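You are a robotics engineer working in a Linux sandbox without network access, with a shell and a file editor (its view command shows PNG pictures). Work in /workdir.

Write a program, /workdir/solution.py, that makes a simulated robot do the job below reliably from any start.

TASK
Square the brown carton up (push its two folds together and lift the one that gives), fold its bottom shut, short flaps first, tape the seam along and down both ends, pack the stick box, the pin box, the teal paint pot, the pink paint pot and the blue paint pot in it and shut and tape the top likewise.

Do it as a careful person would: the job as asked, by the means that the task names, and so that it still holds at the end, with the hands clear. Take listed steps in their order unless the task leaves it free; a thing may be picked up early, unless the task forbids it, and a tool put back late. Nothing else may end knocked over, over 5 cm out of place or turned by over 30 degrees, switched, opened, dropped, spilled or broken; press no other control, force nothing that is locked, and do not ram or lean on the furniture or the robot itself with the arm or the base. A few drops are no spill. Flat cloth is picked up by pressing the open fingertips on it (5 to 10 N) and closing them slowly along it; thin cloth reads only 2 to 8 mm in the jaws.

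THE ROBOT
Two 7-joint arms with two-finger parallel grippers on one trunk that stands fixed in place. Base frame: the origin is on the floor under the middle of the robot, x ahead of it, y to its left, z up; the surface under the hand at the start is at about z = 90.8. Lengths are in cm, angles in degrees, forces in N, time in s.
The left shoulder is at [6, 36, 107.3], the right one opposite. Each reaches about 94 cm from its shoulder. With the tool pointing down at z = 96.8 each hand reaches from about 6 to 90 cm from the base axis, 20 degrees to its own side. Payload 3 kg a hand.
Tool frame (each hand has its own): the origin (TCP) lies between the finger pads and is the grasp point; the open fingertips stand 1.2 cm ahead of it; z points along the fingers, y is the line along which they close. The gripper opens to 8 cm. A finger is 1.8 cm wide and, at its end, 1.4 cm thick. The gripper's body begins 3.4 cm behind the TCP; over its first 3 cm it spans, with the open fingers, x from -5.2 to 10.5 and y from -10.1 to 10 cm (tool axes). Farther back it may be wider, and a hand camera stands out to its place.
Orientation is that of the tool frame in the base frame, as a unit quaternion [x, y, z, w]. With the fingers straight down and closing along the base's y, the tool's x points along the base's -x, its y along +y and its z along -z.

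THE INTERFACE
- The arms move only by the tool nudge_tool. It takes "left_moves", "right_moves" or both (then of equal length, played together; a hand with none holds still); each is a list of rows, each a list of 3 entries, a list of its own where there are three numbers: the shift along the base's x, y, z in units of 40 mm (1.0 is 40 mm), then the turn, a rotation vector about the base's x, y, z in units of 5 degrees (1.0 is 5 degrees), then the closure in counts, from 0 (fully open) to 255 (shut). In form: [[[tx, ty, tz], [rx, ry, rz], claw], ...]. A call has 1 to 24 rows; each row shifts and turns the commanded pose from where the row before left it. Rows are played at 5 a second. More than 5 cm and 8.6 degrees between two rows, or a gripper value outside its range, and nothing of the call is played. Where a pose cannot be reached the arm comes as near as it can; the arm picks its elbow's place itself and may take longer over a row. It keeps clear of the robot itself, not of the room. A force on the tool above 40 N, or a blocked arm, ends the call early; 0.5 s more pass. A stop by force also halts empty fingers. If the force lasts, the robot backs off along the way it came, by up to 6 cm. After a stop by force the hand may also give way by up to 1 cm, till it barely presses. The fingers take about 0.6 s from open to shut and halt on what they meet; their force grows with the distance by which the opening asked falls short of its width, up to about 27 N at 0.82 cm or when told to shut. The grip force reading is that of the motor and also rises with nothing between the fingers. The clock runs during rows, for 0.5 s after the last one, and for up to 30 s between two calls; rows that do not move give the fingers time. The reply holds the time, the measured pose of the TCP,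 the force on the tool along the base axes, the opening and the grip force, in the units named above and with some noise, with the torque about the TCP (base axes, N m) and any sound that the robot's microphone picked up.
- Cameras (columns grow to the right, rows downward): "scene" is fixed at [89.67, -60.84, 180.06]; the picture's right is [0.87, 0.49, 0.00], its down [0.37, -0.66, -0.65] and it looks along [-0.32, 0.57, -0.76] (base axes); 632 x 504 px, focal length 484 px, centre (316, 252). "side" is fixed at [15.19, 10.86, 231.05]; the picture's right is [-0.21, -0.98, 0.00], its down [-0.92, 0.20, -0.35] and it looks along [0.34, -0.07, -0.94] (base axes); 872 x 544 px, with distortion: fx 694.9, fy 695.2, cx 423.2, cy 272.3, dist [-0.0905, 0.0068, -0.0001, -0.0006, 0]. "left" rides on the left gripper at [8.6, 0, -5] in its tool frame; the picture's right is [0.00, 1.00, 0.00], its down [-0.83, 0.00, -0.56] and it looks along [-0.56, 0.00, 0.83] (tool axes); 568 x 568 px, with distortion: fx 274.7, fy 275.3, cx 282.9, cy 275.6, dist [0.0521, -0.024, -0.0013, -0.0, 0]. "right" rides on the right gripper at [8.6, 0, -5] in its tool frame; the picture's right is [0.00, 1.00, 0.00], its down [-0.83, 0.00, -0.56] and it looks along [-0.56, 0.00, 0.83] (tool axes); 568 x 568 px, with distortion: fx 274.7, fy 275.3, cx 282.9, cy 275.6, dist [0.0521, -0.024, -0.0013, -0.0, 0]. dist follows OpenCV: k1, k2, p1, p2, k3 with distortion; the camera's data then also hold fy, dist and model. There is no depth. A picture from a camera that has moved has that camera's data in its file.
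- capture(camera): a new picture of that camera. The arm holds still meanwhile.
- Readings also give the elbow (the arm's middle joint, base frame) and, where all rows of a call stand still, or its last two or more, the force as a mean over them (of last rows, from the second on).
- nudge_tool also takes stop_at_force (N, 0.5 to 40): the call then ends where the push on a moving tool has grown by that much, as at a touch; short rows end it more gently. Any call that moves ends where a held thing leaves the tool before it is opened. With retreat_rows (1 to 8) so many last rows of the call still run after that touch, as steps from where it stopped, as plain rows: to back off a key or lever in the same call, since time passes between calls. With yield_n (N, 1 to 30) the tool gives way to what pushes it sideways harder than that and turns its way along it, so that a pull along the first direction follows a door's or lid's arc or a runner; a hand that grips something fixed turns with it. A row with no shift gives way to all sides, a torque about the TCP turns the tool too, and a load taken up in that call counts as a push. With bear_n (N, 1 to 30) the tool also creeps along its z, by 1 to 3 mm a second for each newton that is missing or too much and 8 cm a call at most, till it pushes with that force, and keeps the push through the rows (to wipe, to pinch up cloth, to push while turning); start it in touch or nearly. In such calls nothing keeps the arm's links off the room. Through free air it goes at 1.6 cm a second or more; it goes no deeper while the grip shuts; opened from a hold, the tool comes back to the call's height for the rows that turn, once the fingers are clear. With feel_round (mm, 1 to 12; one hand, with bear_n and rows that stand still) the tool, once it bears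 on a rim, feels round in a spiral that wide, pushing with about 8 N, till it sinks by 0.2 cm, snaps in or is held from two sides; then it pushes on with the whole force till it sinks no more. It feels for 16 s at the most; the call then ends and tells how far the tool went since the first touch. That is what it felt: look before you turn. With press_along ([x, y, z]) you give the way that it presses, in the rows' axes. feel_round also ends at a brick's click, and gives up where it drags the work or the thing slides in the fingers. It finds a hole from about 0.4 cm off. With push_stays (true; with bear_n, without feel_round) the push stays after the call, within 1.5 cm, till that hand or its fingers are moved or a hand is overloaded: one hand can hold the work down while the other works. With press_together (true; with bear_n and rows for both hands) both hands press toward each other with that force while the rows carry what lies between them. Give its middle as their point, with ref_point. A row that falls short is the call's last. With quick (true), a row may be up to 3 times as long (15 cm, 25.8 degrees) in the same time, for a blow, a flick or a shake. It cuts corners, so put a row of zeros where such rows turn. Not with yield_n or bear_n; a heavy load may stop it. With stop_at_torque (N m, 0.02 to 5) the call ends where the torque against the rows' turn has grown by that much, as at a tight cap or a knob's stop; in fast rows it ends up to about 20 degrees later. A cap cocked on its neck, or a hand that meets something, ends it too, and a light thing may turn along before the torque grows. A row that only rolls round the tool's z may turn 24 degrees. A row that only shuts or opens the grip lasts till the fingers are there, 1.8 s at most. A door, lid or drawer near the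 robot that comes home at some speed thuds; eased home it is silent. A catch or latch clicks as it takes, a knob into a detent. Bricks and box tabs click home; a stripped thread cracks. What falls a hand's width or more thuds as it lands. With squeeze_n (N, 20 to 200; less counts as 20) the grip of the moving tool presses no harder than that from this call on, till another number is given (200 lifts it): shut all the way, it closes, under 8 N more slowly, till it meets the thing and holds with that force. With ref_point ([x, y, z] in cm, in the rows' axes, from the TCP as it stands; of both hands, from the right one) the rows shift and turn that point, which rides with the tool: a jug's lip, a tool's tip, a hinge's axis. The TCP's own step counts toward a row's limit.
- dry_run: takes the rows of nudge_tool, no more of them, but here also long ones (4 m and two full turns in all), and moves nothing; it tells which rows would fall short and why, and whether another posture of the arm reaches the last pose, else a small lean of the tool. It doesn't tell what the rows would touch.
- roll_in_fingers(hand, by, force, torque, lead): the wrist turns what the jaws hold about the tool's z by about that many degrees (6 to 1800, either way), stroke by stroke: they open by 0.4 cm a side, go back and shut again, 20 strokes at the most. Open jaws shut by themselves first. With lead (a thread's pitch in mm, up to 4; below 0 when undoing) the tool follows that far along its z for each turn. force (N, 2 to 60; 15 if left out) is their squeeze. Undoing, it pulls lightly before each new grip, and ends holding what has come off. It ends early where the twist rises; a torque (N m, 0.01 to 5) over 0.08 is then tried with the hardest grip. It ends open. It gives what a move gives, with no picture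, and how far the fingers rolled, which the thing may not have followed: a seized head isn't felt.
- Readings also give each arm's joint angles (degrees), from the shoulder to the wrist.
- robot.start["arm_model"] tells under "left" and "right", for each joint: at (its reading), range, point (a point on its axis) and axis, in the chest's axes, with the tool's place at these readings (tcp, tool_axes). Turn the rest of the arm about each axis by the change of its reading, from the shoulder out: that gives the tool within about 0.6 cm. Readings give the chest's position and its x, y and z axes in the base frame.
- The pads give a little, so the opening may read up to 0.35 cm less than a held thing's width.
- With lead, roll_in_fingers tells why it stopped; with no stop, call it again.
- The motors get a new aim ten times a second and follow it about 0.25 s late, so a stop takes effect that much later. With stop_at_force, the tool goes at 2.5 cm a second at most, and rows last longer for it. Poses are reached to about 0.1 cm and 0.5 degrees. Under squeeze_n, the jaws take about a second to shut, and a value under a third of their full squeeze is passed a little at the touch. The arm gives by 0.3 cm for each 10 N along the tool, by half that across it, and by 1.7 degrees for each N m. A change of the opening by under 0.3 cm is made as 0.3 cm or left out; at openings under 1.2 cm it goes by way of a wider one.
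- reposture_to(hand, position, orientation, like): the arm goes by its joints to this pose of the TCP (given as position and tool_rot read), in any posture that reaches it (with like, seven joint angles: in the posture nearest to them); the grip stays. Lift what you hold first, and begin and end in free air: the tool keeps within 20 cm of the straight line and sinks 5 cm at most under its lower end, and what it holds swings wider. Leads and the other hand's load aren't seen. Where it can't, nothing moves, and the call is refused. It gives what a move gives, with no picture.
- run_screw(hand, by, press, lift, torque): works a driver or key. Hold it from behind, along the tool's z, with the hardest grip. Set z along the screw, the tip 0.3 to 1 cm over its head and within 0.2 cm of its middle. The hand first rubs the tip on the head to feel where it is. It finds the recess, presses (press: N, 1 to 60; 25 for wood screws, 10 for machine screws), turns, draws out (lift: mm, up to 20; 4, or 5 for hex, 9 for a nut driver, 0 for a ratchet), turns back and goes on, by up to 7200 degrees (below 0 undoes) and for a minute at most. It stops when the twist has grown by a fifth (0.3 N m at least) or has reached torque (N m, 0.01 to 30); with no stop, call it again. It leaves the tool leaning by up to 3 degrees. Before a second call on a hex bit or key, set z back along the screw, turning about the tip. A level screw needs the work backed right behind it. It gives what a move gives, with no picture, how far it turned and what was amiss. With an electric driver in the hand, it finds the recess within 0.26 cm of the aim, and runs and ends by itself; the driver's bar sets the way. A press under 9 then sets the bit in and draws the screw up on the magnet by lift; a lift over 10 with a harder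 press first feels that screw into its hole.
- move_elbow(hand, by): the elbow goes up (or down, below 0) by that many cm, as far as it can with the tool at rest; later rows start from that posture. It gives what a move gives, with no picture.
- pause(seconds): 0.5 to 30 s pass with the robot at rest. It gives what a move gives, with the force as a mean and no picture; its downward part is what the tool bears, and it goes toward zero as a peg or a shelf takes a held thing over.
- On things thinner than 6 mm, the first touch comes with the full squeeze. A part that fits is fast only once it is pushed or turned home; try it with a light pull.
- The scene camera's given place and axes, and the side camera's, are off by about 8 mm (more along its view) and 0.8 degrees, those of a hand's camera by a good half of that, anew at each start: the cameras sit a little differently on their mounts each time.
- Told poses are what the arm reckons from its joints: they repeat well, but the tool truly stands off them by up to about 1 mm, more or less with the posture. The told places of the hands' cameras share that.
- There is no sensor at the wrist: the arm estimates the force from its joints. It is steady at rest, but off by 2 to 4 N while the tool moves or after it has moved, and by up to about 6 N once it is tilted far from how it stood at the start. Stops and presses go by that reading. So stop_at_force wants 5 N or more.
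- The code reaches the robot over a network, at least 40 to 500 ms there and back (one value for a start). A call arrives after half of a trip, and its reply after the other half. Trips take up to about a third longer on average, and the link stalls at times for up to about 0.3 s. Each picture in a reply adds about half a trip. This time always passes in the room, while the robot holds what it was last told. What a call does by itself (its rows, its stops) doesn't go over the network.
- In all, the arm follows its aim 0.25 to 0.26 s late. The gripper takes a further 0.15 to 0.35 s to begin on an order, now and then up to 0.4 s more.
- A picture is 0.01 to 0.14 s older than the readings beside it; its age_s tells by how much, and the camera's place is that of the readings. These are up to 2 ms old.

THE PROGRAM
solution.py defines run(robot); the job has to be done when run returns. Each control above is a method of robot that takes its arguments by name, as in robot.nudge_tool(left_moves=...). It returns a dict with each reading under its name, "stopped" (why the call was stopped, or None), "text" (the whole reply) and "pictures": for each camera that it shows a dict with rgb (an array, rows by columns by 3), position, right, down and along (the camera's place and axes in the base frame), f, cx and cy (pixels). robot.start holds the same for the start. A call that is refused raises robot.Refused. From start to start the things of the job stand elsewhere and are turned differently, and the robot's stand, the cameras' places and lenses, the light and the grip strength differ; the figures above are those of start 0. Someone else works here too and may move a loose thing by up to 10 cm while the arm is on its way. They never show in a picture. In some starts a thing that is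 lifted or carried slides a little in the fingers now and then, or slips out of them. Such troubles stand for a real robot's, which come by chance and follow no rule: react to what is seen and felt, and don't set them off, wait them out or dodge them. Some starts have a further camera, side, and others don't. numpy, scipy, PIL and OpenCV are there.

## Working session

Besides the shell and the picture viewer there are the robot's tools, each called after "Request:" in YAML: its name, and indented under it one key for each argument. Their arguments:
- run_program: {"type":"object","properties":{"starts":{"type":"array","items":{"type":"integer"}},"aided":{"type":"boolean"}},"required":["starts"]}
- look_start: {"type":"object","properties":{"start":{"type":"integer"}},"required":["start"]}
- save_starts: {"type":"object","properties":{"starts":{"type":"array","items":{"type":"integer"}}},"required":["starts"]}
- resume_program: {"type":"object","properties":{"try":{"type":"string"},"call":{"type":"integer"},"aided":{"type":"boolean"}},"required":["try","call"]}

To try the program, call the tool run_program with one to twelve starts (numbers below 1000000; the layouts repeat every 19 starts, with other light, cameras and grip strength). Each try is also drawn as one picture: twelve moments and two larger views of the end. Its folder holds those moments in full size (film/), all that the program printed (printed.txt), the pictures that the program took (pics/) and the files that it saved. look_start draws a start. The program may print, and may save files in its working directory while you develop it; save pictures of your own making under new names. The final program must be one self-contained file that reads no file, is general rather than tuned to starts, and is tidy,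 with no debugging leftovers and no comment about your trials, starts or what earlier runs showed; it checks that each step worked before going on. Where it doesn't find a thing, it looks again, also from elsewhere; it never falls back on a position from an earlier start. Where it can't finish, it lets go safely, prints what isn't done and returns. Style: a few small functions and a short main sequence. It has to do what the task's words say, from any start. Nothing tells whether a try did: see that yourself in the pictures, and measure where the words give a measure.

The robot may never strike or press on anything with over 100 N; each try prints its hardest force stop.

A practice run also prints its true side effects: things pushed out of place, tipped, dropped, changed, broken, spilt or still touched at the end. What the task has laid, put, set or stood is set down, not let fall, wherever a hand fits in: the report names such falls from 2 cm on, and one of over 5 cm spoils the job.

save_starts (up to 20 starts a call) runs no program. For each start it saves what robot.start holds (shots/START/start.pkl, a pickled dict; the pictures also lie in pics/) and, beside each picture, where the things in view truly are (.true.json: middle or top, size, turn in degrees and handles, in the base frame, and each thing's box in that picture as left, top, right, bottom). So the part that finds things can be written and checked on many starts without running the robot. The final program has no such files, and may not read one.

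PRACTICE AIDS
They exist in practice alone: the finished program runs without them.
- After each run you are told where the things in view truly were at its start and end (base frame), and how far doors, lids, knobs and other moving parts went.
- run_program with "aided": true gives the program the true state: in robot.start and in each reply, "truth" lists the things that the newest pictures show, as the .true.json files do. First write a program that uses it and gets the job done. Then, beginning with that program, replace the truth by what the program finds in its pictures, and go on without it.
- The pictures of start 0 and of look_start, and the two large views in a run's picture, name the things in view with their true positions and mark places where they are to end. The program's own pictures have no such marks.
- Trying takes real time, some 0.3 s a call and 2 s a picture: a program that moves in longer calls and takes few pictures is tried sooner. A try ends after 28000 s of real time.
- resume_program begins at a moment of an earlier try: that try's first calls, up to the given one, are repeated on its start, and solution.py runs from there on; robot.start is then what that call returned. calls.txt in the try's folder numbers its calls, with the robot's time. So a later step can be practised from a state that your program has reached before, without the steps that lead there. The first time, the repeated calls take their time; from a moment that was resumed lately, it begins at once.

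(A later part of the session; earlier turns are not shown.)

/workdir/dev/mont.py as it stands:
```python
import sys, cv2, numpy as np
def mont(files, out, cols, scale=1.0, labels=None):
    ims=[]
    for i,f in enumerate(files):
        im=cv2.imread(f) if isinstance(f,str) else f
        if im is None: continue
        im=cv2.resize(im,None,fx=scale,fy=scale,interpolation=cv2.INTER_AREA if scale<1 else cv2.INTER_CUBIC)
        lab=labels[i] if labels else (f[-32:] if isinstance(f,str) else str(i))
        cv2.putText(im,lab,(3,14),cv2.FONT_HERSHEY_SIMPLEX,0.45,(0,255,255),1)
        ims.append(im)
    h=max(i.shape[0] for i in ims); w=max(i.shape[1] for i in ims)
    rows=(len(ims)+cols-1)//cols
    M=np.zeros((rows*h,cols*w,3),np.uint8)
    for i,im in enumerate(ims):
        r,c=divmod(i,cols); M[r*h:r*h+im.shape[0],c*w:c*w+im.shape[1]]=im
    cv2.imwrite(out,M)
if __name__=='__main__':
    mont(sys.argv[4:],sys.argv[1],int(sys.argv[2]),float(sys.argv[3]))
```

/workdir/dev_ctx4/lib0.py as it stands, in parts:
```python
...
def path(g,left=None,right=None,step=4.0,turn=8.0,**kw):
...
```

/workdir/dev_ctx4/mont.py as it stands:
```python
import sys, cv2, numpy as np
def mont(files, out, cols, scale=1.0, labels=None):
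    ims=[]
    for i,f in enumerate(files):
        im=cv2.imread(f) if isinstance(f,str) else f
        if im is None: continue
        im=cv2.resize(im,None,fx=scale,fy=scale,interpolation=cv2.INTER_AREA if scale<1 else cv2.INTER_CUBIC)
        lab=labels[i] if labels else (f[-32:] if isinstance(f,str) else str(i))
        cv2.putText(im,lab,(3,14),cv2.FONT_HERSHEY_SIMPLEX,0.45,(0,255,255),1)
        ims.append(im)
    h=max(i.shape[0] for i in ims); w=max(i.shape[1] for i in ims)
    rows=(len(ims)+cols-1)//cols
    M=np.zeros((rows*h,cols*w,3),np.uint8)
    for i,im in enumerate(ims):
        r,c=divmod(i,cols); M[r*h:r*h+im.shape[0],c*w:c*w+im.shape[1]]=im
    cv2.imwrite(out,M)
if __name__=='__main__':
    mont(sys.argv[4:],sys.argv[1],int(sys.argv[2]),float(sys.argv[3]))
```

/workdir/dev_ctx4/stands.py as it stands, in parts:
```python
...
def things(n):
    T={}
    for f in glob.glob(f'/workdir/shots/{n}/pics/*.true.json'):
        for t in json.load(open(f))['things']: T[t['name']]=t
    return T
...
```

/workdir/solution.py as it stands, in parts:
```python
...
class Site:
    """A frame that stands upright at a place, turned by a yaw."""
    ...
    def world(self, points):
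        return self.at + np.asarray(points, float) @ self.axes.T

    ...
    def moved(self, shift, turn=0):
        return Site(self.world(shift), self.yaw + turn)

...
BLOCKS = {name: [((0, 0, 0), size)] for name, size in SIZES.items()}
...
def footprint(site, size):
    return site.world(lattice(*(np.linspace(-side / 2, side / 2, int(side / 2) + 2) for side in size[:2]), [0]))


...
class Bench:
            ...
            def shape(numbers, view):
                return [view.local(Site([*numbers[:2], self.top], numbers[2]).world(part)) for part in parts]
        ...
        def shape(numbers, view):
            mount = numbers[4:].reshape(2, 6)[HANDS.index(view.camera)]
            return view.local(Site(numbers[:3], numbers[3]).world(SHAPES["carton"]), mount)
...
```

```bash
cd /workdir && cat dev/pack.py dev/dbg.py dev/t.py dev/t_chain.py dev/t_pack.py dev/fake.py dev/mkdb.py dev/mk.sh dev/vis.py dev/last.sh dev/lastc.py; cat /tmp/db.txt | tail -30
```

```text
# ---------------------------------------------------------------- fetching and packing

LANE = 2.9  # the hand with its camera fills the carton's width when its fingers are this far off the seam
HOLD_OFFSET = {"pin box": 0.7, "stick box": -LANE}


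def wound(hand, azimuths):
    """Those of the camera azimuths that the hand's wrist can turn to, counted as the wrist winds."""
    side = SIDE[hand]
    return [side * turn for turn in (side * np.asarray(azimuths) + 40) % 360 - 40 if turn < 235]


def leeway(rig, hand, pose, opening, solids):
    """How much room the hand has at a pose; none where it is out of reach."""
    points = hand_points(pose, opening)
    return rig.arm[hand].spans(pose) * min(room(points, solids), rig.limit - points[:, 1].max())


def upright_holds(rig, hand, name, site, solids):
    """The camera azimuths and poses with which the hand can take a thing straight from above, roomiest first."""
    holds = []
    for azimuth in wound(hand, np.arange(0, 360, 30) if "pot" in name else [site.yaw, site.yaw + 180]):
        rotation = leaning(azimuth, 0)
        pose = site.at + rotation @ [HOLD_OFFSET.get(name, 0), 0, 0.8 - SIZES[name][2]], rotation
        gap = leeway(rig, hand, pose, 7.2, solids)
        if gap > 0.6 and rig.arm[hand].spans(lifted(pose, 8)):
            holds.append((min(gap, 3) - abs(sin(azimuth)) / 2, azimuth, pose))
    return sorted(holds, key=lambda hold: -hold[0])


def gate(hand, foot, azimuth):
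    """The pose high beside the carton where the hand turns, and where it begins and ends each errand."""
    return foot.world([0, 21 * SIDE[hand], 25]), leaning(azimuth, 0)


def parking_spots(rig, hand, name, site, solids):
    """Free spots for a thing, first the near ones from which it can be taken upright."""
    def bearing(point):
        return np.degrees(np.arctan2(*(point - rig.arm[hand].shoulder)[1::-1]))
    spots = []
    for at in lattice(range(64, 83, 3), SIDE[hand] * np.arange(12, 62, 2.5), site.at[2:]):
        spot = Site(at, site.yaw + bearing(at) - bearing(site.at))
        outline = footprint(spot, SIZES[name])
        if norm(at - site.at) > 2 and room(outline, solids) > 2 and outline[:, 1].max() < rig.limit - 1:
            ease = max((hold[0] for hold in upright_holds(rig, hand, name, spot, solids)), default=-1)
            spots.append((norm(at - site.at) - 10 * ease, spot))
    return [spot for _, spot in sorted(spots, key=lambda entry: entry[0])]


def plan_parking(rig, hand, name, site, solids, foot, keep_free=()):
    """The hand's way to carry a pot, or to slide a box under its fingertips, to a better spot; or None."""
    size, carried = SIZES[name], "pot" in name

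    def hold(place, azimuth, lean):
        rotation = leaning(azimuth - site.yaw, lean)
        if carried:
            return place.pose(2.8 * Z, rotation)
        return place.pose((size[2] - 0.4) * Z, rotation, tip=(-0.9 * np.sign(lean), 0, 1.2))

    def clear(place, grip):
        return leeway(rig, hand, hold(place, *grip), 7.2 * carried, solids)

    grips = [grip for grip in product(wound(hand, range(0, 360, 15)), (0, -15, 15, 30, 45, 58)) if clear(site, grip) > 0.5]
    grips.sort(key=lambda grip: abs(grip[1]) / 20 - min(clear(site, grip), 3))
    tries = 0
    for spot in parking_spots(rig, hand, name, site, [*solids, *keep_free]):
        places = [spot] if carried else [site.toward(spot, k) for k in np.linspace(0.15, 1, 7)]
        if min(room(footprint(place, size), solids) for place in places) < 0.7:
            continue
        for grip in [grip for grip in grips if all(clear(place, grip) > 0.8 for place in places)][:10]:
            start, end, home = hold(site, *grip), hold(spot, *grip), gate(hand, foot, grip[0])
            way = [home, lifted(start, 7), start, end, lifted(end, 12), home]
            if rig.arm[hand].posture(way, rig.limit)[1] < 1:
                return way
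            tries += 1
            if tries > 40:
                return None
    return None


def park(rig, hand, name, way):
    rig.ready(hand, way)
    if "pot" in name:
        take(rig, hand, name, way[:3])
        rig.move(**{hand: [lifted(way[2], 6.5), lifted(way[3], 6.5), lifted(way[3], 1)]}, step=1.5, turn=4)
        rig.move(**{hand: way[3:4]}, step=0.3)
        rig.grip(**{hand: 6.5})
    else:
        rig.opening[hand] = 0
        rig.move(**{hand: [way[1], lifted(way[2], 1.5)]}, step=2.5)
        rig.move(**{hand: way[2:4]}, step=0.6, turn=2)
    rig.move(**{hand: way[4:]}, step=2.5); P(rig,'parked %s %s'%(name,way[3][0].round(1))); I(rig,name,Site([0,0,0],0))


def plan_packing(rig, hand, name, site, solids, foot, slot):
    """The hand's way from above a thing down to it, over the carton's flaps and into its slot, or None."""
    lane, end = slot
    last = 180 * SIDE[hand] * (lane > 0)
    depth = SIZES[name][2] + 0.35 * abs(end)
    inside = foot.pose(vec(LANE * lane, 2.3 * end, depth), rot(X, 12 * end) @ leaning(last, 0))
    over = foot.pose(vec(LANE * lane, 0, 24.5), leaning(last, 0))
    for _, azimuth, hold in upright_holds(rig, hand, name, site, solids)[:4]:
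        home = gate(hand, foot, azimuth)
        high = next(lifted(hold, z) for z in (20, 16, 12, 8) if rig.arm[hand].spans(lifted(hold, z)))
        way = [home, high, hold, high, home]
        way += [(home[0] + (over[0] - home[0]) * k, leaning(azimuth + (last + foot.yaw - azimuth) * k, 0)) for k in (0.5, 1)]
        way += [lifted(over, -12), inside]
        if rig.arm[hand].posture(way, rig.limit)[1] < 1:
            return way
    return None


def take(rig, hand, name, way):
    """Goes down a way with open fingers and grips the thing at its end."""
    rig.opening[hand] = 7.2
    rig.move(**{hand: way[:-1] + [lifted(way[-1], 4)]})
    rig.move(**{hand: way[-1:]}, step=0.8)
    rig.grip(**{hand: SIZES[name][1] - 0.8})
    P(rig,'took '+name)
    if abs(rig.width(hand) - SIZES[name][1]) > 0.5:
        raise Slipped(f"the {name} isn't in the fingers")


def put_in(rig, hand, name, way, foot, slot):
    """Sets a thing down in the carton and, unless it belongs in the middle, shoves it to its end."""
    lane, end = slot
    rig.ready(hand, way)
    take(rig, hand, name, way[:3])
    rig.move(**{hand: way[3:-2]}, step=2.5, turn=6); P(rig,'over'); snap(rig,hand)
    rig.move(**{hand: way[-2:-1]}, step=1); P(rig,'half')
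    rig.move(**{hand: way[-1:]}, step=0.5); P(rig,'in'); I(rig,name,foot)
    rig.grip(**{hand: SIZES[name][1] + 1.2}); I(rig,name,foot)
    if end:
        def finger(y, z):
            return foot.world([LANE * lane, y * end, z]), way[-2][1]
        rig.move(**{hand: [finger(1, 8)]}, step=0.8)
        rig.grip(**{hand: 0})
        rig.move(**{hand: [finger(-1.3, 8), finger(-1.3, 3.8)]}, step=0.8); P(rig,'behind'); I(rig,name,foot)
        rig.move(**{hand: [finger(1, 3.8)]}, step=0.5)
        for opening in (3, 5.5, 8):
            rig.grip(**{hand: opening})
        P(rig,'pushed'); I(rig,name,foot)
        rig.opening[hand] = 6
    rig.move(**{hand: [way[-2], way[-3]]}, step=2); snap(rig,hand)


def pack(rig, bench, foot):
    """Packs the five things: the small ones in the corners, then the stick box across the middle."""
    slots = [(1, -1), (-1, -1), (1, 1), (-1, 1), (1, 0)]
    carton = [(foot, (20.5, 25, 19.3))]
    for _ in range(20):
        names = [name for name in SIZES if name in bench.things and (name != "stick box" or len(slots) == 1)]
        errands = [("left" if bench.things[name].at[1] > foot.at[1] else "right", name, bench.things[name],
                    bench.solids(name) + carton) for name in names]
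        for hand, name, site, solids in errands:
            way = plan_packing(rig, hand, name, site, solids, foot, slots[0])
            if way:
                break
        try:
            if way:
                put_in(rig, hand, name, way, foot, slots[0])
                del bench.things[name], slots[0]
            else:
                for hand, name, site, solids in errands:
                    way = plan_parking(rig, hand, name, site, solids, foot)
                    if way:
                        break
                else:
                    raise Failed("can't get at the " + ", the ".join(names))
                park(rig, hand, name, way)
        except Slipped as e:
            print(e)
            rig.opening[hand] = 7.2
            rig.shift(hand, 4 * Z)
        rig.move(**{hand: [(gate(hand, foot, 0)[0] + [-4, 5 * SIDE[hand], 2], rig.aim[hand][1])]})
        if not slots:
            return
        bench.update()

# ---- debugging aids
import traceback
def T_(g,n): return ([t for t in g.reply.get('truth',[]) if t['name']==n]+[None])[0]
def P(g,tag=''):
    r=g.reply; T=r.get('truth',[])
    print(tag,r['time'],' '.join('%s=%.0f'%(''.join(w[0] for w in t['name'].split()[2:]),t['now']) for t in sorted(T,key=lambda t:t['name'].split()[::-1]) if 'now' in t and 2.5<abs(t['now']) and abs(t['now']-90)>2 and ('flap' in t['name'] or 'right wall' in t['name'])),*[(*t['centre'],t['yaw'],t['tilt']) for t in T if t['name']=='brown carton'],r['left_contact_force'],r['right_contact_force'],r['left_gripper_width'],r['right_gripper_width'],r.get('heard') or '',*[h[0]+str((g.pose(h)[0]-g.aim[h][0]).round(2).tolist()) for h in HANDS if norm(g.pose(h)[0]-g.aim[h][0])>.55])
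def show(g,h,tag=''):
    r=g.reply; print(tag,h[0],'p',r[h+'_position'],'aim',g.aim[h][0].round(2),'T',r[h+'_torque'],'q',[int(a) for a in r[h+'_joint angles']])
def snap(g,c): return g.robot.capture(camera=c)['pictures'][c]
def run(robot):
    np.set_printoptions(suppress=True); g=Rig(Spy(robot))
    for h in HANDS: g.opening[h]=0 if g.reply[h+'_gripper_force']>5 else min(8,g.width(h))
    try: main(g)
    except (Failed,robot.Refused) as e:
        print('FAILED',e,[(f.name,f.lineno) for f in traceback.extract_tb(e.__traceback__)][1:4]); P(g); show(g,'left'); show(g,'right')
def G(g):
    t=T_(g,'blue tape gun'); p,R=g.pose('right')
    if t: print('      gun',(GUN_GRIP@R.T@(t['centre']-p)+GUN_HOLD-[9.33,1.72,0]).round(2))
def I(g,n,foot):
    t=T_(g,n)
    if t: print('      ',n,foot.local(t['centre']).round(1),t['yaw'],t['tilt'])
QUIET=[0]
def V(b,name,best):
    if QUIET[0] and best[0] is not None: return
    T={t['name']:t for t in getattr(b.rig.robot,'seen',[])}; e=''
    if name=='standing':
        t=T.get('brown carton')
        if t: e='true %s %s %s'%((vec(*t['centre'][:2])+8.67*min((s*vec(-sin(t['yaw']),cos(t['yaw'])) for s in(1,-1)),key=lambda d:norm(t['centre'][:2]+8.67*d-best[0][:2]))).round(1),t['yaw']+90,T.get('brown carton right wall',{}).get('now'))
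    else:
        t=T.get({'tape gun':'blue tape gun','carton':'brown carton'}.get(name,name))
        if t and best[0] is not None: e='err %s'%(best[0][:2]-(t['handles'][0] if 'gun' in name else t['centre'])[:2]).round(2)
    print('  see',name,None if best[0] is None else best[0].round(1),'%.2f'%best[1],e)
class Spy:
    def __init__(s,r): s.r=r; s.seen=[]
    def __getattr__(s,k): return getattr(s.r,k)
    def capture(s,**k):
        r=s.r.capture(**k); s.seen=s.seen[-200:]+list(r.get('truth',[])); return r
import pickle,os
def SAVE(b,tag):
    print('== saved',tag,b.rig.reply['time']); f=lambda v:('S',v.at,v.yaw) if isinstance(v,Site) else {k:f(x) for k,x in v.items()} if isinstance(v,dict) else [f(x) for x in v] if isinstance(v,(list,tuple)) else v
    pickle.dump(f({**{k:v for k,v in vars(b).items() if k!='rig'},'counter':b.rig.counter}),open(tag+'.pkl','wb'))
def LOAD(g):
    f=lambda v:Site(*v[1:]) if isinstance(v,tuple) else {k:f(x) for k,x in v.items()} if isinstance(v,dict) else [f(x) for x in v] if isinstance(v,list) else v
    b=Bench.__new__(Bench); vars(b).update(f(pickle.loads(STATE))); b.rig=g; g.counter=b.counter; return b
def main(g):
    b=Bench(g); QUIET[0]=1; survey(g,b); QUIET[0]=0
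    print({k:(*v.at[:2].round(1),round(v.yaw)) for k,v in b.things.items()}.values().__repr__().replace('np.float64',''),g.counter.at,b.station.at)
    rest(g,b); SAVE(b,'surveyed')
    square_up(g,b,.8); stand_up(g,b); SAVE(b,'stood')
    fold_short_flaps(g,b); SAVE(b,'creased')
def main(g,c=(68.5,-3)):
    rim=Site([67.1,-2.35,92+18.6],1.6); goal=Site([*c,110.6],80)
    turn_carton(g,rim,goal)
    g.shift('right',vec(-12,-8,3))
    fold_long_flaps(g,goal.moved([0,0,0],-180))
    lid=Site([c[0]+.65,c[1]-.35,110.95],-101)
    tape(g,lid,Site([67.9,-50.7,94.9],8))
    foot=lid.moved([0,0,-18.95]); snap(g,'scene'); snap(g,'left')
    turn_over(g,foot); snap(g,'scene')
    rim=foot.moved([0,0,10.8],180)
    turn_carton(g,rim,Site([66,0,102.8],0),35); P(g,'end'); snap(g,'scene')
class B:
    def __init__(s,g):
        s.g=g; s.things={n:Site([x,y,92],a) for n,(x,y,a) in zip(SIZES,[(55,-49.4,0),(91.1,13.1,0),(90.3,0,0),(69.1,33.3,-5),(86.7,21,1)])}
    def update(s):
        for c in ('scene','side'):
          for t in s.g.robot.capture(camera=c).get('truth',[]):
            if t['name'] in s.things: s.things[t['name']]=Site([*t['centre'][:2],92],t['yaw'])
    def solids(s,but): return [(t,SIZES[n]) for n,t in s.things.items() if n!=but]
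def main(g):
    pack(g,B(g),Site([63.9,-3.5,92],0))
# offline kinematic stand-in for the robot: python3 dev/fake.py "ql" "qr"
import sys,pickle,numpy as np
sys.path.insert(0,'/workdir'); import solution as S
from scipy.spatial.transform import Rotation as R
class Fake:
    class Refused(Exception): pass
    def __init__(s,q=None,n=6):
        st=pickle.load(open(f'/workdir/shots/{n}/start.pkl','rb')); s.st=st
        s.arm={h:S.Arm(st['arm_model'][h],st['chest position']) for h in S.HANDS}
        s.q={h:np.array(st['arm_model'][h]['at'],float) for h in S.HANDS}; s.q.update(q or {}); s.t=0
        s.p={h:s.arm[h].forward(s.q[h])[:2] for h in S.HANDS}; s.start=s.rep()
    def rep(s,why=None):
        r=dict(s.st); r['stopped']=why; r['time']=round(s.t)
        for h in S.HANDS: r[h+'_position']=s.p[h][0].round(2); r[h+'_tool_rot']=R.from_matrix(s.p[h][1]).as_quat(); r[h+'_joint angles']=s.q[h]
        return r
    def nudge_tool(s,**k):
        for h in S.HANDS:
            for a,b,c in k.get(h+'_moves',[]):
                s.p[h]=(s.p[h][0]+np.array(a)*4,R.from_rotvec(np.array(b)*5,degrees=True).as_matrix()@s.p[h][1]); s.t+=.2; s.st[h+'_gripper_width']=8*(1-c/255)+(.8 if c<255 else .35)
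                q=s.arm[h].inverse(s.q[h],s.p[h])
                if q is None: return s.rep(h+' out of reach')
                s.q[h]=q
        return s.rep()
    def reposture_to(s,hand,position,orientation,like):
        s.q[hand]=np.array(like); s.p[hand]=(np.array(position),R.from_quat(orientation).as_matrix()); print('   repo',hand,s.q[hand].astype(int)); return s.rep()
    def capture(s,camera): return s.st
def P(g,tag=''): print(tag,g.robot.q['left'].astype(int),g.robot.q['right'].astype(int),'sway %.1f'%g.arm['left'].leftmost(g.robot.q['left']))
S.P=P
if __name__=='__main__': S.run(Fake({h:np.array(eval(a),float) for h,a in zip(S.HANDS,sys.argv[1:])}))
def why(h,way,every=1,elbows=(0,)):
    a=Fake().arm[h]; seen=[]
    for e in elbows:
      for f in (0,-100,100):
        for w in (-45,-150,60):
            q=a.inverse(S.vec(20,10,e,100,f,70,w),way[0],e)
            if q is None or any(abs(q-s).max()<5 for s in seen): continue
            seen.append(q); print('seed',e,f,w,q.astype(int))
            for i in range(1,len(way)):
                t=a.follow(q,way[i-1:i+1])
                if t is None: print('   fails at',i,q.astype(int)); break
                q=t[-1]
                if i%every==0 or i==len(way)-1: P_=a.forward(q)[2]; print('  ',i,q.astype(int),'elbow',P_[3].astype(int),'wrist',P_[5].astype(int))
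import sys; sys.path[:0]=['/workdir/dev']
from vis import *
from stands import things
from fake import Fake
DB={}; QUIET[0]=1
for n in [*range(19),44,50,64]:
    g=Rig(Fake(n=n)); b=Bench(g); T=things(n); b.top=min(t['foot_top_z'][0] for t in T.values() if 'foot_top_z' in t)
    Vs=[View(c,p,white_of(p),np.zeros(6)) for c,p in g.reply['pictures'].items()]; s=''; t0=time.time()
    for name in SHAPES:
        ok=b.find(name,Vs) or any(b.find(name,[v]) for v in Vs)
        t=T.get({'tape gun':'blue tape gun','carton':'brown carton'}.get(name,name))
        if t:
            S=Site([*(t['handles'][0] if 'gun' in name else t['centre'])[:2],b.top],t['yaw']+90*(name=='carton'))
            s+=' %.1f'%norm(S.at-b.things[name].at) if ok else ' --'; b.things[name]=S
        else: s+=' ok' if ok else ' MISSING'
    L=max((b.things[k].at for k in SIZES),key=lambda c:c[1]); C=find_counter(Vs,b.top,L+3*Y); DB[n]={k:(v.at,v.yaw) for k,v in {**b.things,'counter':C}.items()}
    r=-1
    if 'tape gun' in b.things:
        f=b.things['carton']; r=room(hand_points(squaring_way(f,-30.5)[0][1],8),b.solids('carton',*SIZES))
    print(n,s,C.at[:2],round(C.yaw,1),'gunroom %.1f'%r,b.things['tape gun'].at[:2].round() if r>=0 else '','%.0fs'%(time.time()-t0))
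pickle.dump(DB,open('/workdir/dev/db.pkl','wb'))
cd /workdir; cat dev/core.py dev/see.py dev/erect.py dev/steps.py dev/pack.py dev/dbg.py dev/t.py > solution.py; rm -f view/a.png
[ -n "$1" ] && python3 -c "print('STATE=%r'%open('$1','rb').read())" >> solution.py; true
import sys,pickle,time,json; sys.path[:0]=['/workdir','/workdir/dev']
from solution import *
from mont import mont
np.set_printoptions(precision=2,suppress=True,linewidth=200)
def draw(v,rgb,colour,parts,size=520,pad=15):
    w,nm=outline(v,parts); px=v.pixels(w@np.vstack(parts)); g=edge_gaps(v,v.likeness(colour),parts,.3)(parts)
    if not len(px): return None
    lo=np.maximum(px.min(0)-pad,0).astype(int); hi=(px.max(0)+pad).astype(int); k=size/max(hi-lo)
    im=cv2.resize(np.clip(rgb[lo[1]:hi[1],lo[0]:hi[0],::-1]*(200/np.percentile(rgb[...,1],90)),0,255).astype(np.uint8),None,fx=k,fy=k,interpolation=cv2.INTER_CUBIC)
    for p,e in zip(px,g): cv2.circle(im,tuple(((p-lo+.5)*k).astype(int)),1,(0,255,0) if abs(e)<1.2 else (0,0,255) if abs(e)>50 else (255,0,0) if e<0 else (255,0,255),-1)
    return im
def pic(f):
    f=f.replace('.png',''); p={k:np.array(v) if isinstance(v,list) else v for k,v in json.load(open(f+'.json')).items()}; p['rgb']=cv2.imread(f+'.png')[:,:,::-1].copy(); return p
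# usage: last.sh N cols scale [cam]
d=$(ls -d /workdir/runs/*/ | tail -1); python3 /workdir/dev/mont.py /workdir/view/a.png $2 $3 $(ls $d/pics/*$4.png | tail -$1)
# lastc.py N cols size cam cx cy r [rot]
import sys,glob; sys.path.insert(0,'/workdir/dev')
from cam import *
a=sys.argv; d=sorted(glob.glob('/workdir/runs/*/'))[-1]
fs=sorted(glob.glob(d+'pics/*'+a[4]+'.png'))[-int(a[1]):]
ims=[crop(f,int(a[5]),int(a[6]),int(a[7]),int(a[3]),.8,False) for f in fs]
if len(a)>8: ims=[cv2.rotate(i,cv2.ROTATE_180) for i in ims]
mont(ims,'/workdir/view/a.png',int(a[2]),labels=[f.split('/')[-1] for f in fs])
  see stick box None 0.55 
  see stick box None 0.55 
  see tape gun None 0.55 
  see carton None 0.55 
18  1.8 1.3 1.5 1.9 0.6 ok 1.6 [48.94 48.32] 4.8 gunroom 2.9 [ 72. -43.] 9s
  see blue paint pot None 0.55 
  see teal paint pot None 0.55 
  see pink paint pot None 0.55 
  see pin box None 0.55 
  see pin box None 0.55 
  see pin box None 0.55 
  see stick box None 0.55 
  see tape gun None 0.55 
  see carton None 0.55 
  see carton None 0.55 
  see carton None 0.55 
44  1.9 3.8 3.3 1.0 3.6 ok 25.2 [50.46 58.6 ] -2.4 gunroom 2.3 [ 62. -37.] 13s
  see blue paint pot None 0.55 
  see pin box None 0.55 
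  see pin box None 0.55 
  see pin box None 0.55 
  see stick box None 0.55 
  see tape gun None 0.55 
  see carton None 0.55 
50  0.7 0.5 0.5 0.9 2.6 ok 1.1 [59.  46.6] -0.0 gunroom 1.1 [ 76. -45.] 11s
  see blue paint pot None 0.55 
  see teal paint pot None 0.55 
  see pink paint pot None 0.55 
  see tape gun None 0.55 
64  2.7 5.0 4.8 0.7 0.6 ok 0.8 [45.49 55.73] 3.6 gunroom 3.9 [ 68. -39.] 10s
```

View /workdir/start0/pics/000_scene.png

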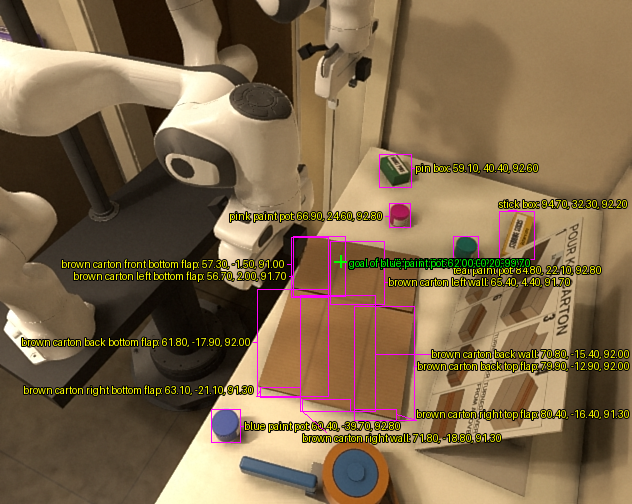

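```bash
cd /workdir && cat > dev/plot.py <<'EOF'
import sys,pickle; sys.path[:0]=['/workdir','/workdir/dev']
from solution import *
DB=pickle.load(open('/workdir/dev/db.pkl','rb'))
COL={'carton':(80,130,180),'tape gun':(0,120,255),'stick box':(0,200,220),'pin box':(0,130,0),'teal paint pot':(160,160,0),'pink paint pot':(160,0,255),'blue paint pot':(255,0,0)}
def plot(things,counter,label,extra=(),k=3.2):
    im=np.full((int(72*k),int(136*k),3),255,np.uint8); px=lambda p:np.int32(np.c_[(70-p[:,1])*k,(110-p[:,0])*k])
    for v in range(40,111,10): cv2.line(im,*map(tuple,px(np.array([[v,70],[v,-66]]))),(225,)*3,1+(v==70))
    for v in range(-60,71,10): cv2.line(im,*map(tuple,px(np.array([[38,v],[110,v]]))),(225,)*3,1+(v==0))
    cv2.polylines(im,[px(counter.world([[0,-140,0],[0,0,0],[62,0,0]]))],False,(0,0,0),1)
    for n,s in things.items():
        for at,size in BLOCKS[n]:
            cv2.fillConvexPoly(im,cv2.convexHull(px(footprint(s.moved(at),size))),COL[n])
    for pts,c in extra:
        for p in px(pts): cv2.circle(im,tuple(p),1,c,-1)
    cv2.putText(im,str(label),(3,16),0,.6,(0,0,0),2); cv2.rectangle(im,(0,0),im.shape[1::-1],(0,0,0),1); return im
def load(n):
    d={k:Site(*v) for k,v in DB[n].items()}; return d,d.pop('counter')
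def sheet(ims,cols=4):
    ims=ims+[ims[0]*0]*(-len(ims)%cols); cv2.imwrite('/workdir/view/a.png',np.vstack([np.hstack(ims[i:i+cols]) for i in range(0,len(ims),cols)]))
if __name__=='__main__': sheet([plot(*load(n),n) for n in DB])
EOF
python3 dev/plot.py; grep -v "see " /tmp/db.txt
```

```text
0  0.2 1.5 1.9 3.3 75.4 ok 1.3 [47.02 47.4 ] 4.8 gunroom 2.0 [ 71. -42.] 11s
1  0.4 0.4 0.3 0.4 0.2 ok 0.7 [48.6  66.75] 1.2 gunroom 4.0 [ 68. -27.] 2s
2  1.7 1.7 1.9 1.5 1.6 1.7 1.6 [51.81 43.25] -2.4 gunroom 6.3 [ 66. -50.] 12s
3  0.3 3.7 0.4 0.3 0.3 ok 0.2 [61.4  41.88] -6.0 gunroom 8.2 [ 69. -52.] 9s
4  1.2 2.9 2.7 0.5 0.7 ok 1.3 [49.  47.9] 1.2 gunroom 4.5 [ 68. -44.] 11s
5  0.8 2.2 2.2 2.6 1.4 1.5 ok [42.37 53.59] 6.0 gunroom 14.0 [ 69. -37.] 10s
6  0.8 1.0 2.3 0.4 0.2 1.5 0.2 [54.8 42.9] -2.4 gunroom 3.3 [ 68. -51.] 10s
7  2.7 2.0 2.1 2.3 1.8 ok 1.9 [52.88 50.6 ] 2.4 gunroom 3.2 [ 72. -41.] 9s
8  0.5 0.4 0.3 0.2 0.6 ok 0.5 [50.5  55.66] 3.6 gunroom 3.8 [ 73. -35.] 7s
9  0.8 2.3 0.9 3.0 2.7 1.5 0.6 [51.92 64.81] 3.6 gunroom 1.8 [ 75. -26.] 8s
10  2.4 3.1 2.9 3.3 2.7 ok 1.9 [48.75 59.49] 6.0 gunroom 2.7 [ 76. -32.] 10s
11  0.8 2.2 0.3 0.5 0.2 ok 0.3 [49.75 51.64] 3.6 gunroom 4.5 [ 73. -40.] 9s
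12  0.5 0.4 0.8 0.6 1.3 0.3 0.4 [51.41 57.58] -2.4 gunroom 0.3 [ 66. -36.] 9s
13  1.1 1.8 0.3 0.7 0.3 ok 0.5 [44.58 50.79] 7.2 gunroom 8.1 [ 73. -38.] 9s
14  2.0 3.4 3.0 2.4 0.9 1.8 2.1 [49.81 56.82] 1.2 gunroom 0.0 [ 69. -37.] 12s
15  0.5 0.9 0.3 0.5 1.1 MISSING 0.5 [47.  56.9] -0.0 gunroom -1.0  9s
16  0.7 1.1 0.4 1.3 1.5 ok 0.7 [57.51 42.94] -6.0 gunroom 5.8 [ 65. -52.] 10s
17  1.0 1.5 1.4 0.6 1.1 ok 1.0 [50.25 54.74] 6.0 gunroom 8.3 [ 77. -39.] 11s
18  1.8 1.3 1.5 1.9 0.6 ok 1.6 [48.94 48.32] 4.8 gunroom 2.9 [ 72. -43.] 9s
44  1.9 3.8 3.3 1.0 3.6 ok 25.2 [50.46 58.6 ] -2.4 gunroom 2.3 [ 62. -37.] 13s
50  0.7 0.5 0.5 0.9 2.6 ok 1.1 [59.  46.6] -0.0 gunroom 1.1 [ 76. -45.] 11s
64  2.7 5.0 4.8 0.7 0.6 ok 0.8 [45.49 55.73] 3.6 gunroom 3.9 [ 68. -39.] 10s
```

View /workdir/view/a.png

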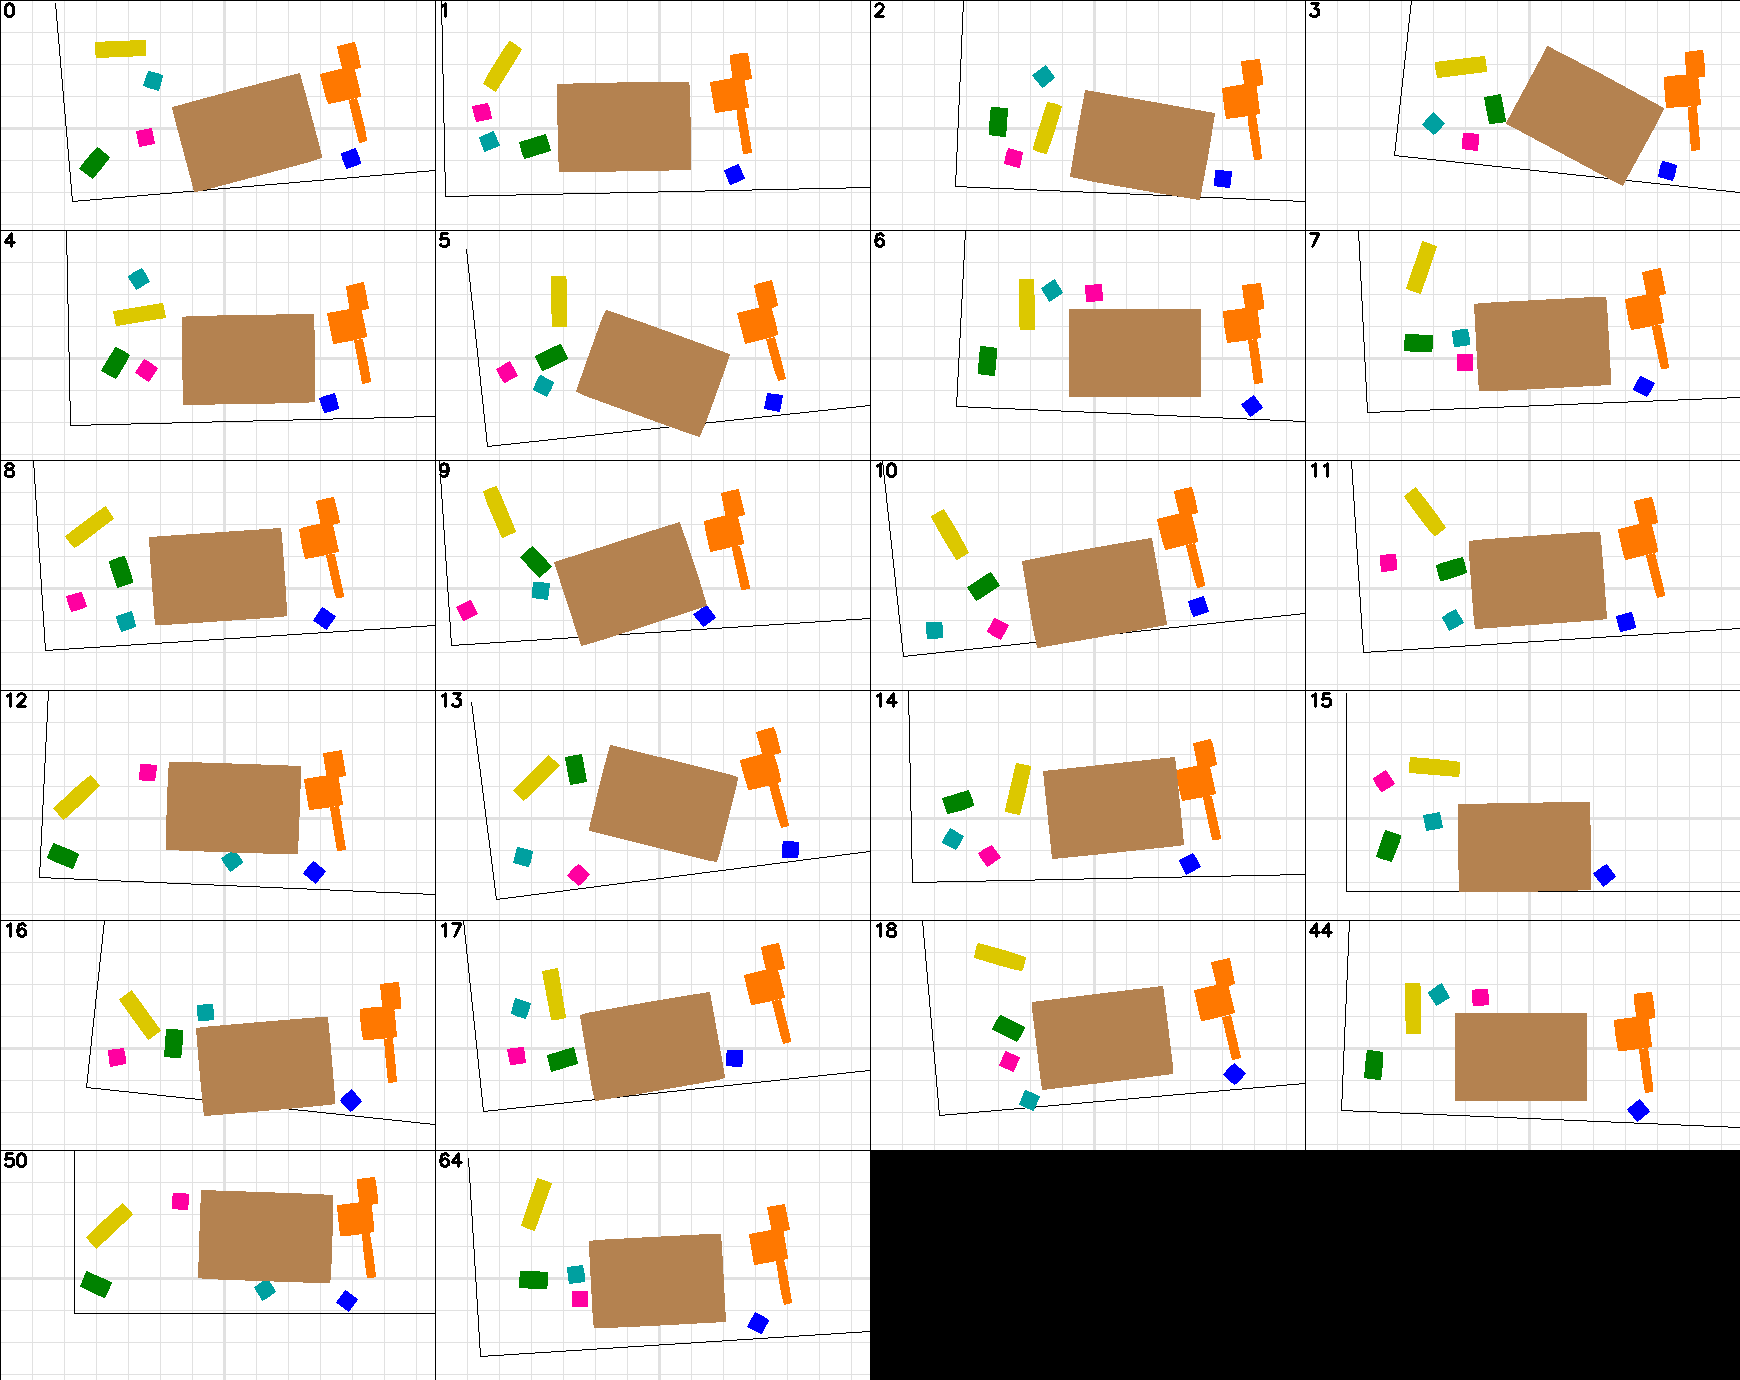

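```bash
cd /workdir && ls runs/038_start*/pics runs/054_start29/ runs/054_start29/pics; python3 dev/mont.py view/a.png 3 0.9 $(ls runs/038_start*/pics/*left.png | tail -3)
```

```text
runs/038_start6/pics:
138_left.json
138_left.png
139_right.json
139_right.png
148_left.json
148_left.png
176_scene.json
176_scene.png
177_left.json
177_left.png

runs/054_start29/:
calls.txt
creased.pkl
film
film.png
pics
printed.txt
solution.py
stood.pkl
surveyed.pkl

runs/054_start29/pics:
000_left.json
000_left.png
000_right.json
000_right.png
000_scene.json
000_scene.png
000_side.json
000_side.png
002_left.json
002_left.png
003_right.json
003_right.png
006_left.json
006_left.png
007_right.json
007_right.png
009_left.json
009_left.png
010_right.json
010_right.png
014_left.json
014_left.png
015_right.json
015_right.png
018_left.json
018_left.png
019_right.json
019_right.png
033_left.json
033_left.png
034_right.json
034_right.png
053_left.json
053_left.png
077_left.json
077_left.png
078_right.json
078_right.png
093_left.json
093_left.png
094_right.json
094_right.png
```

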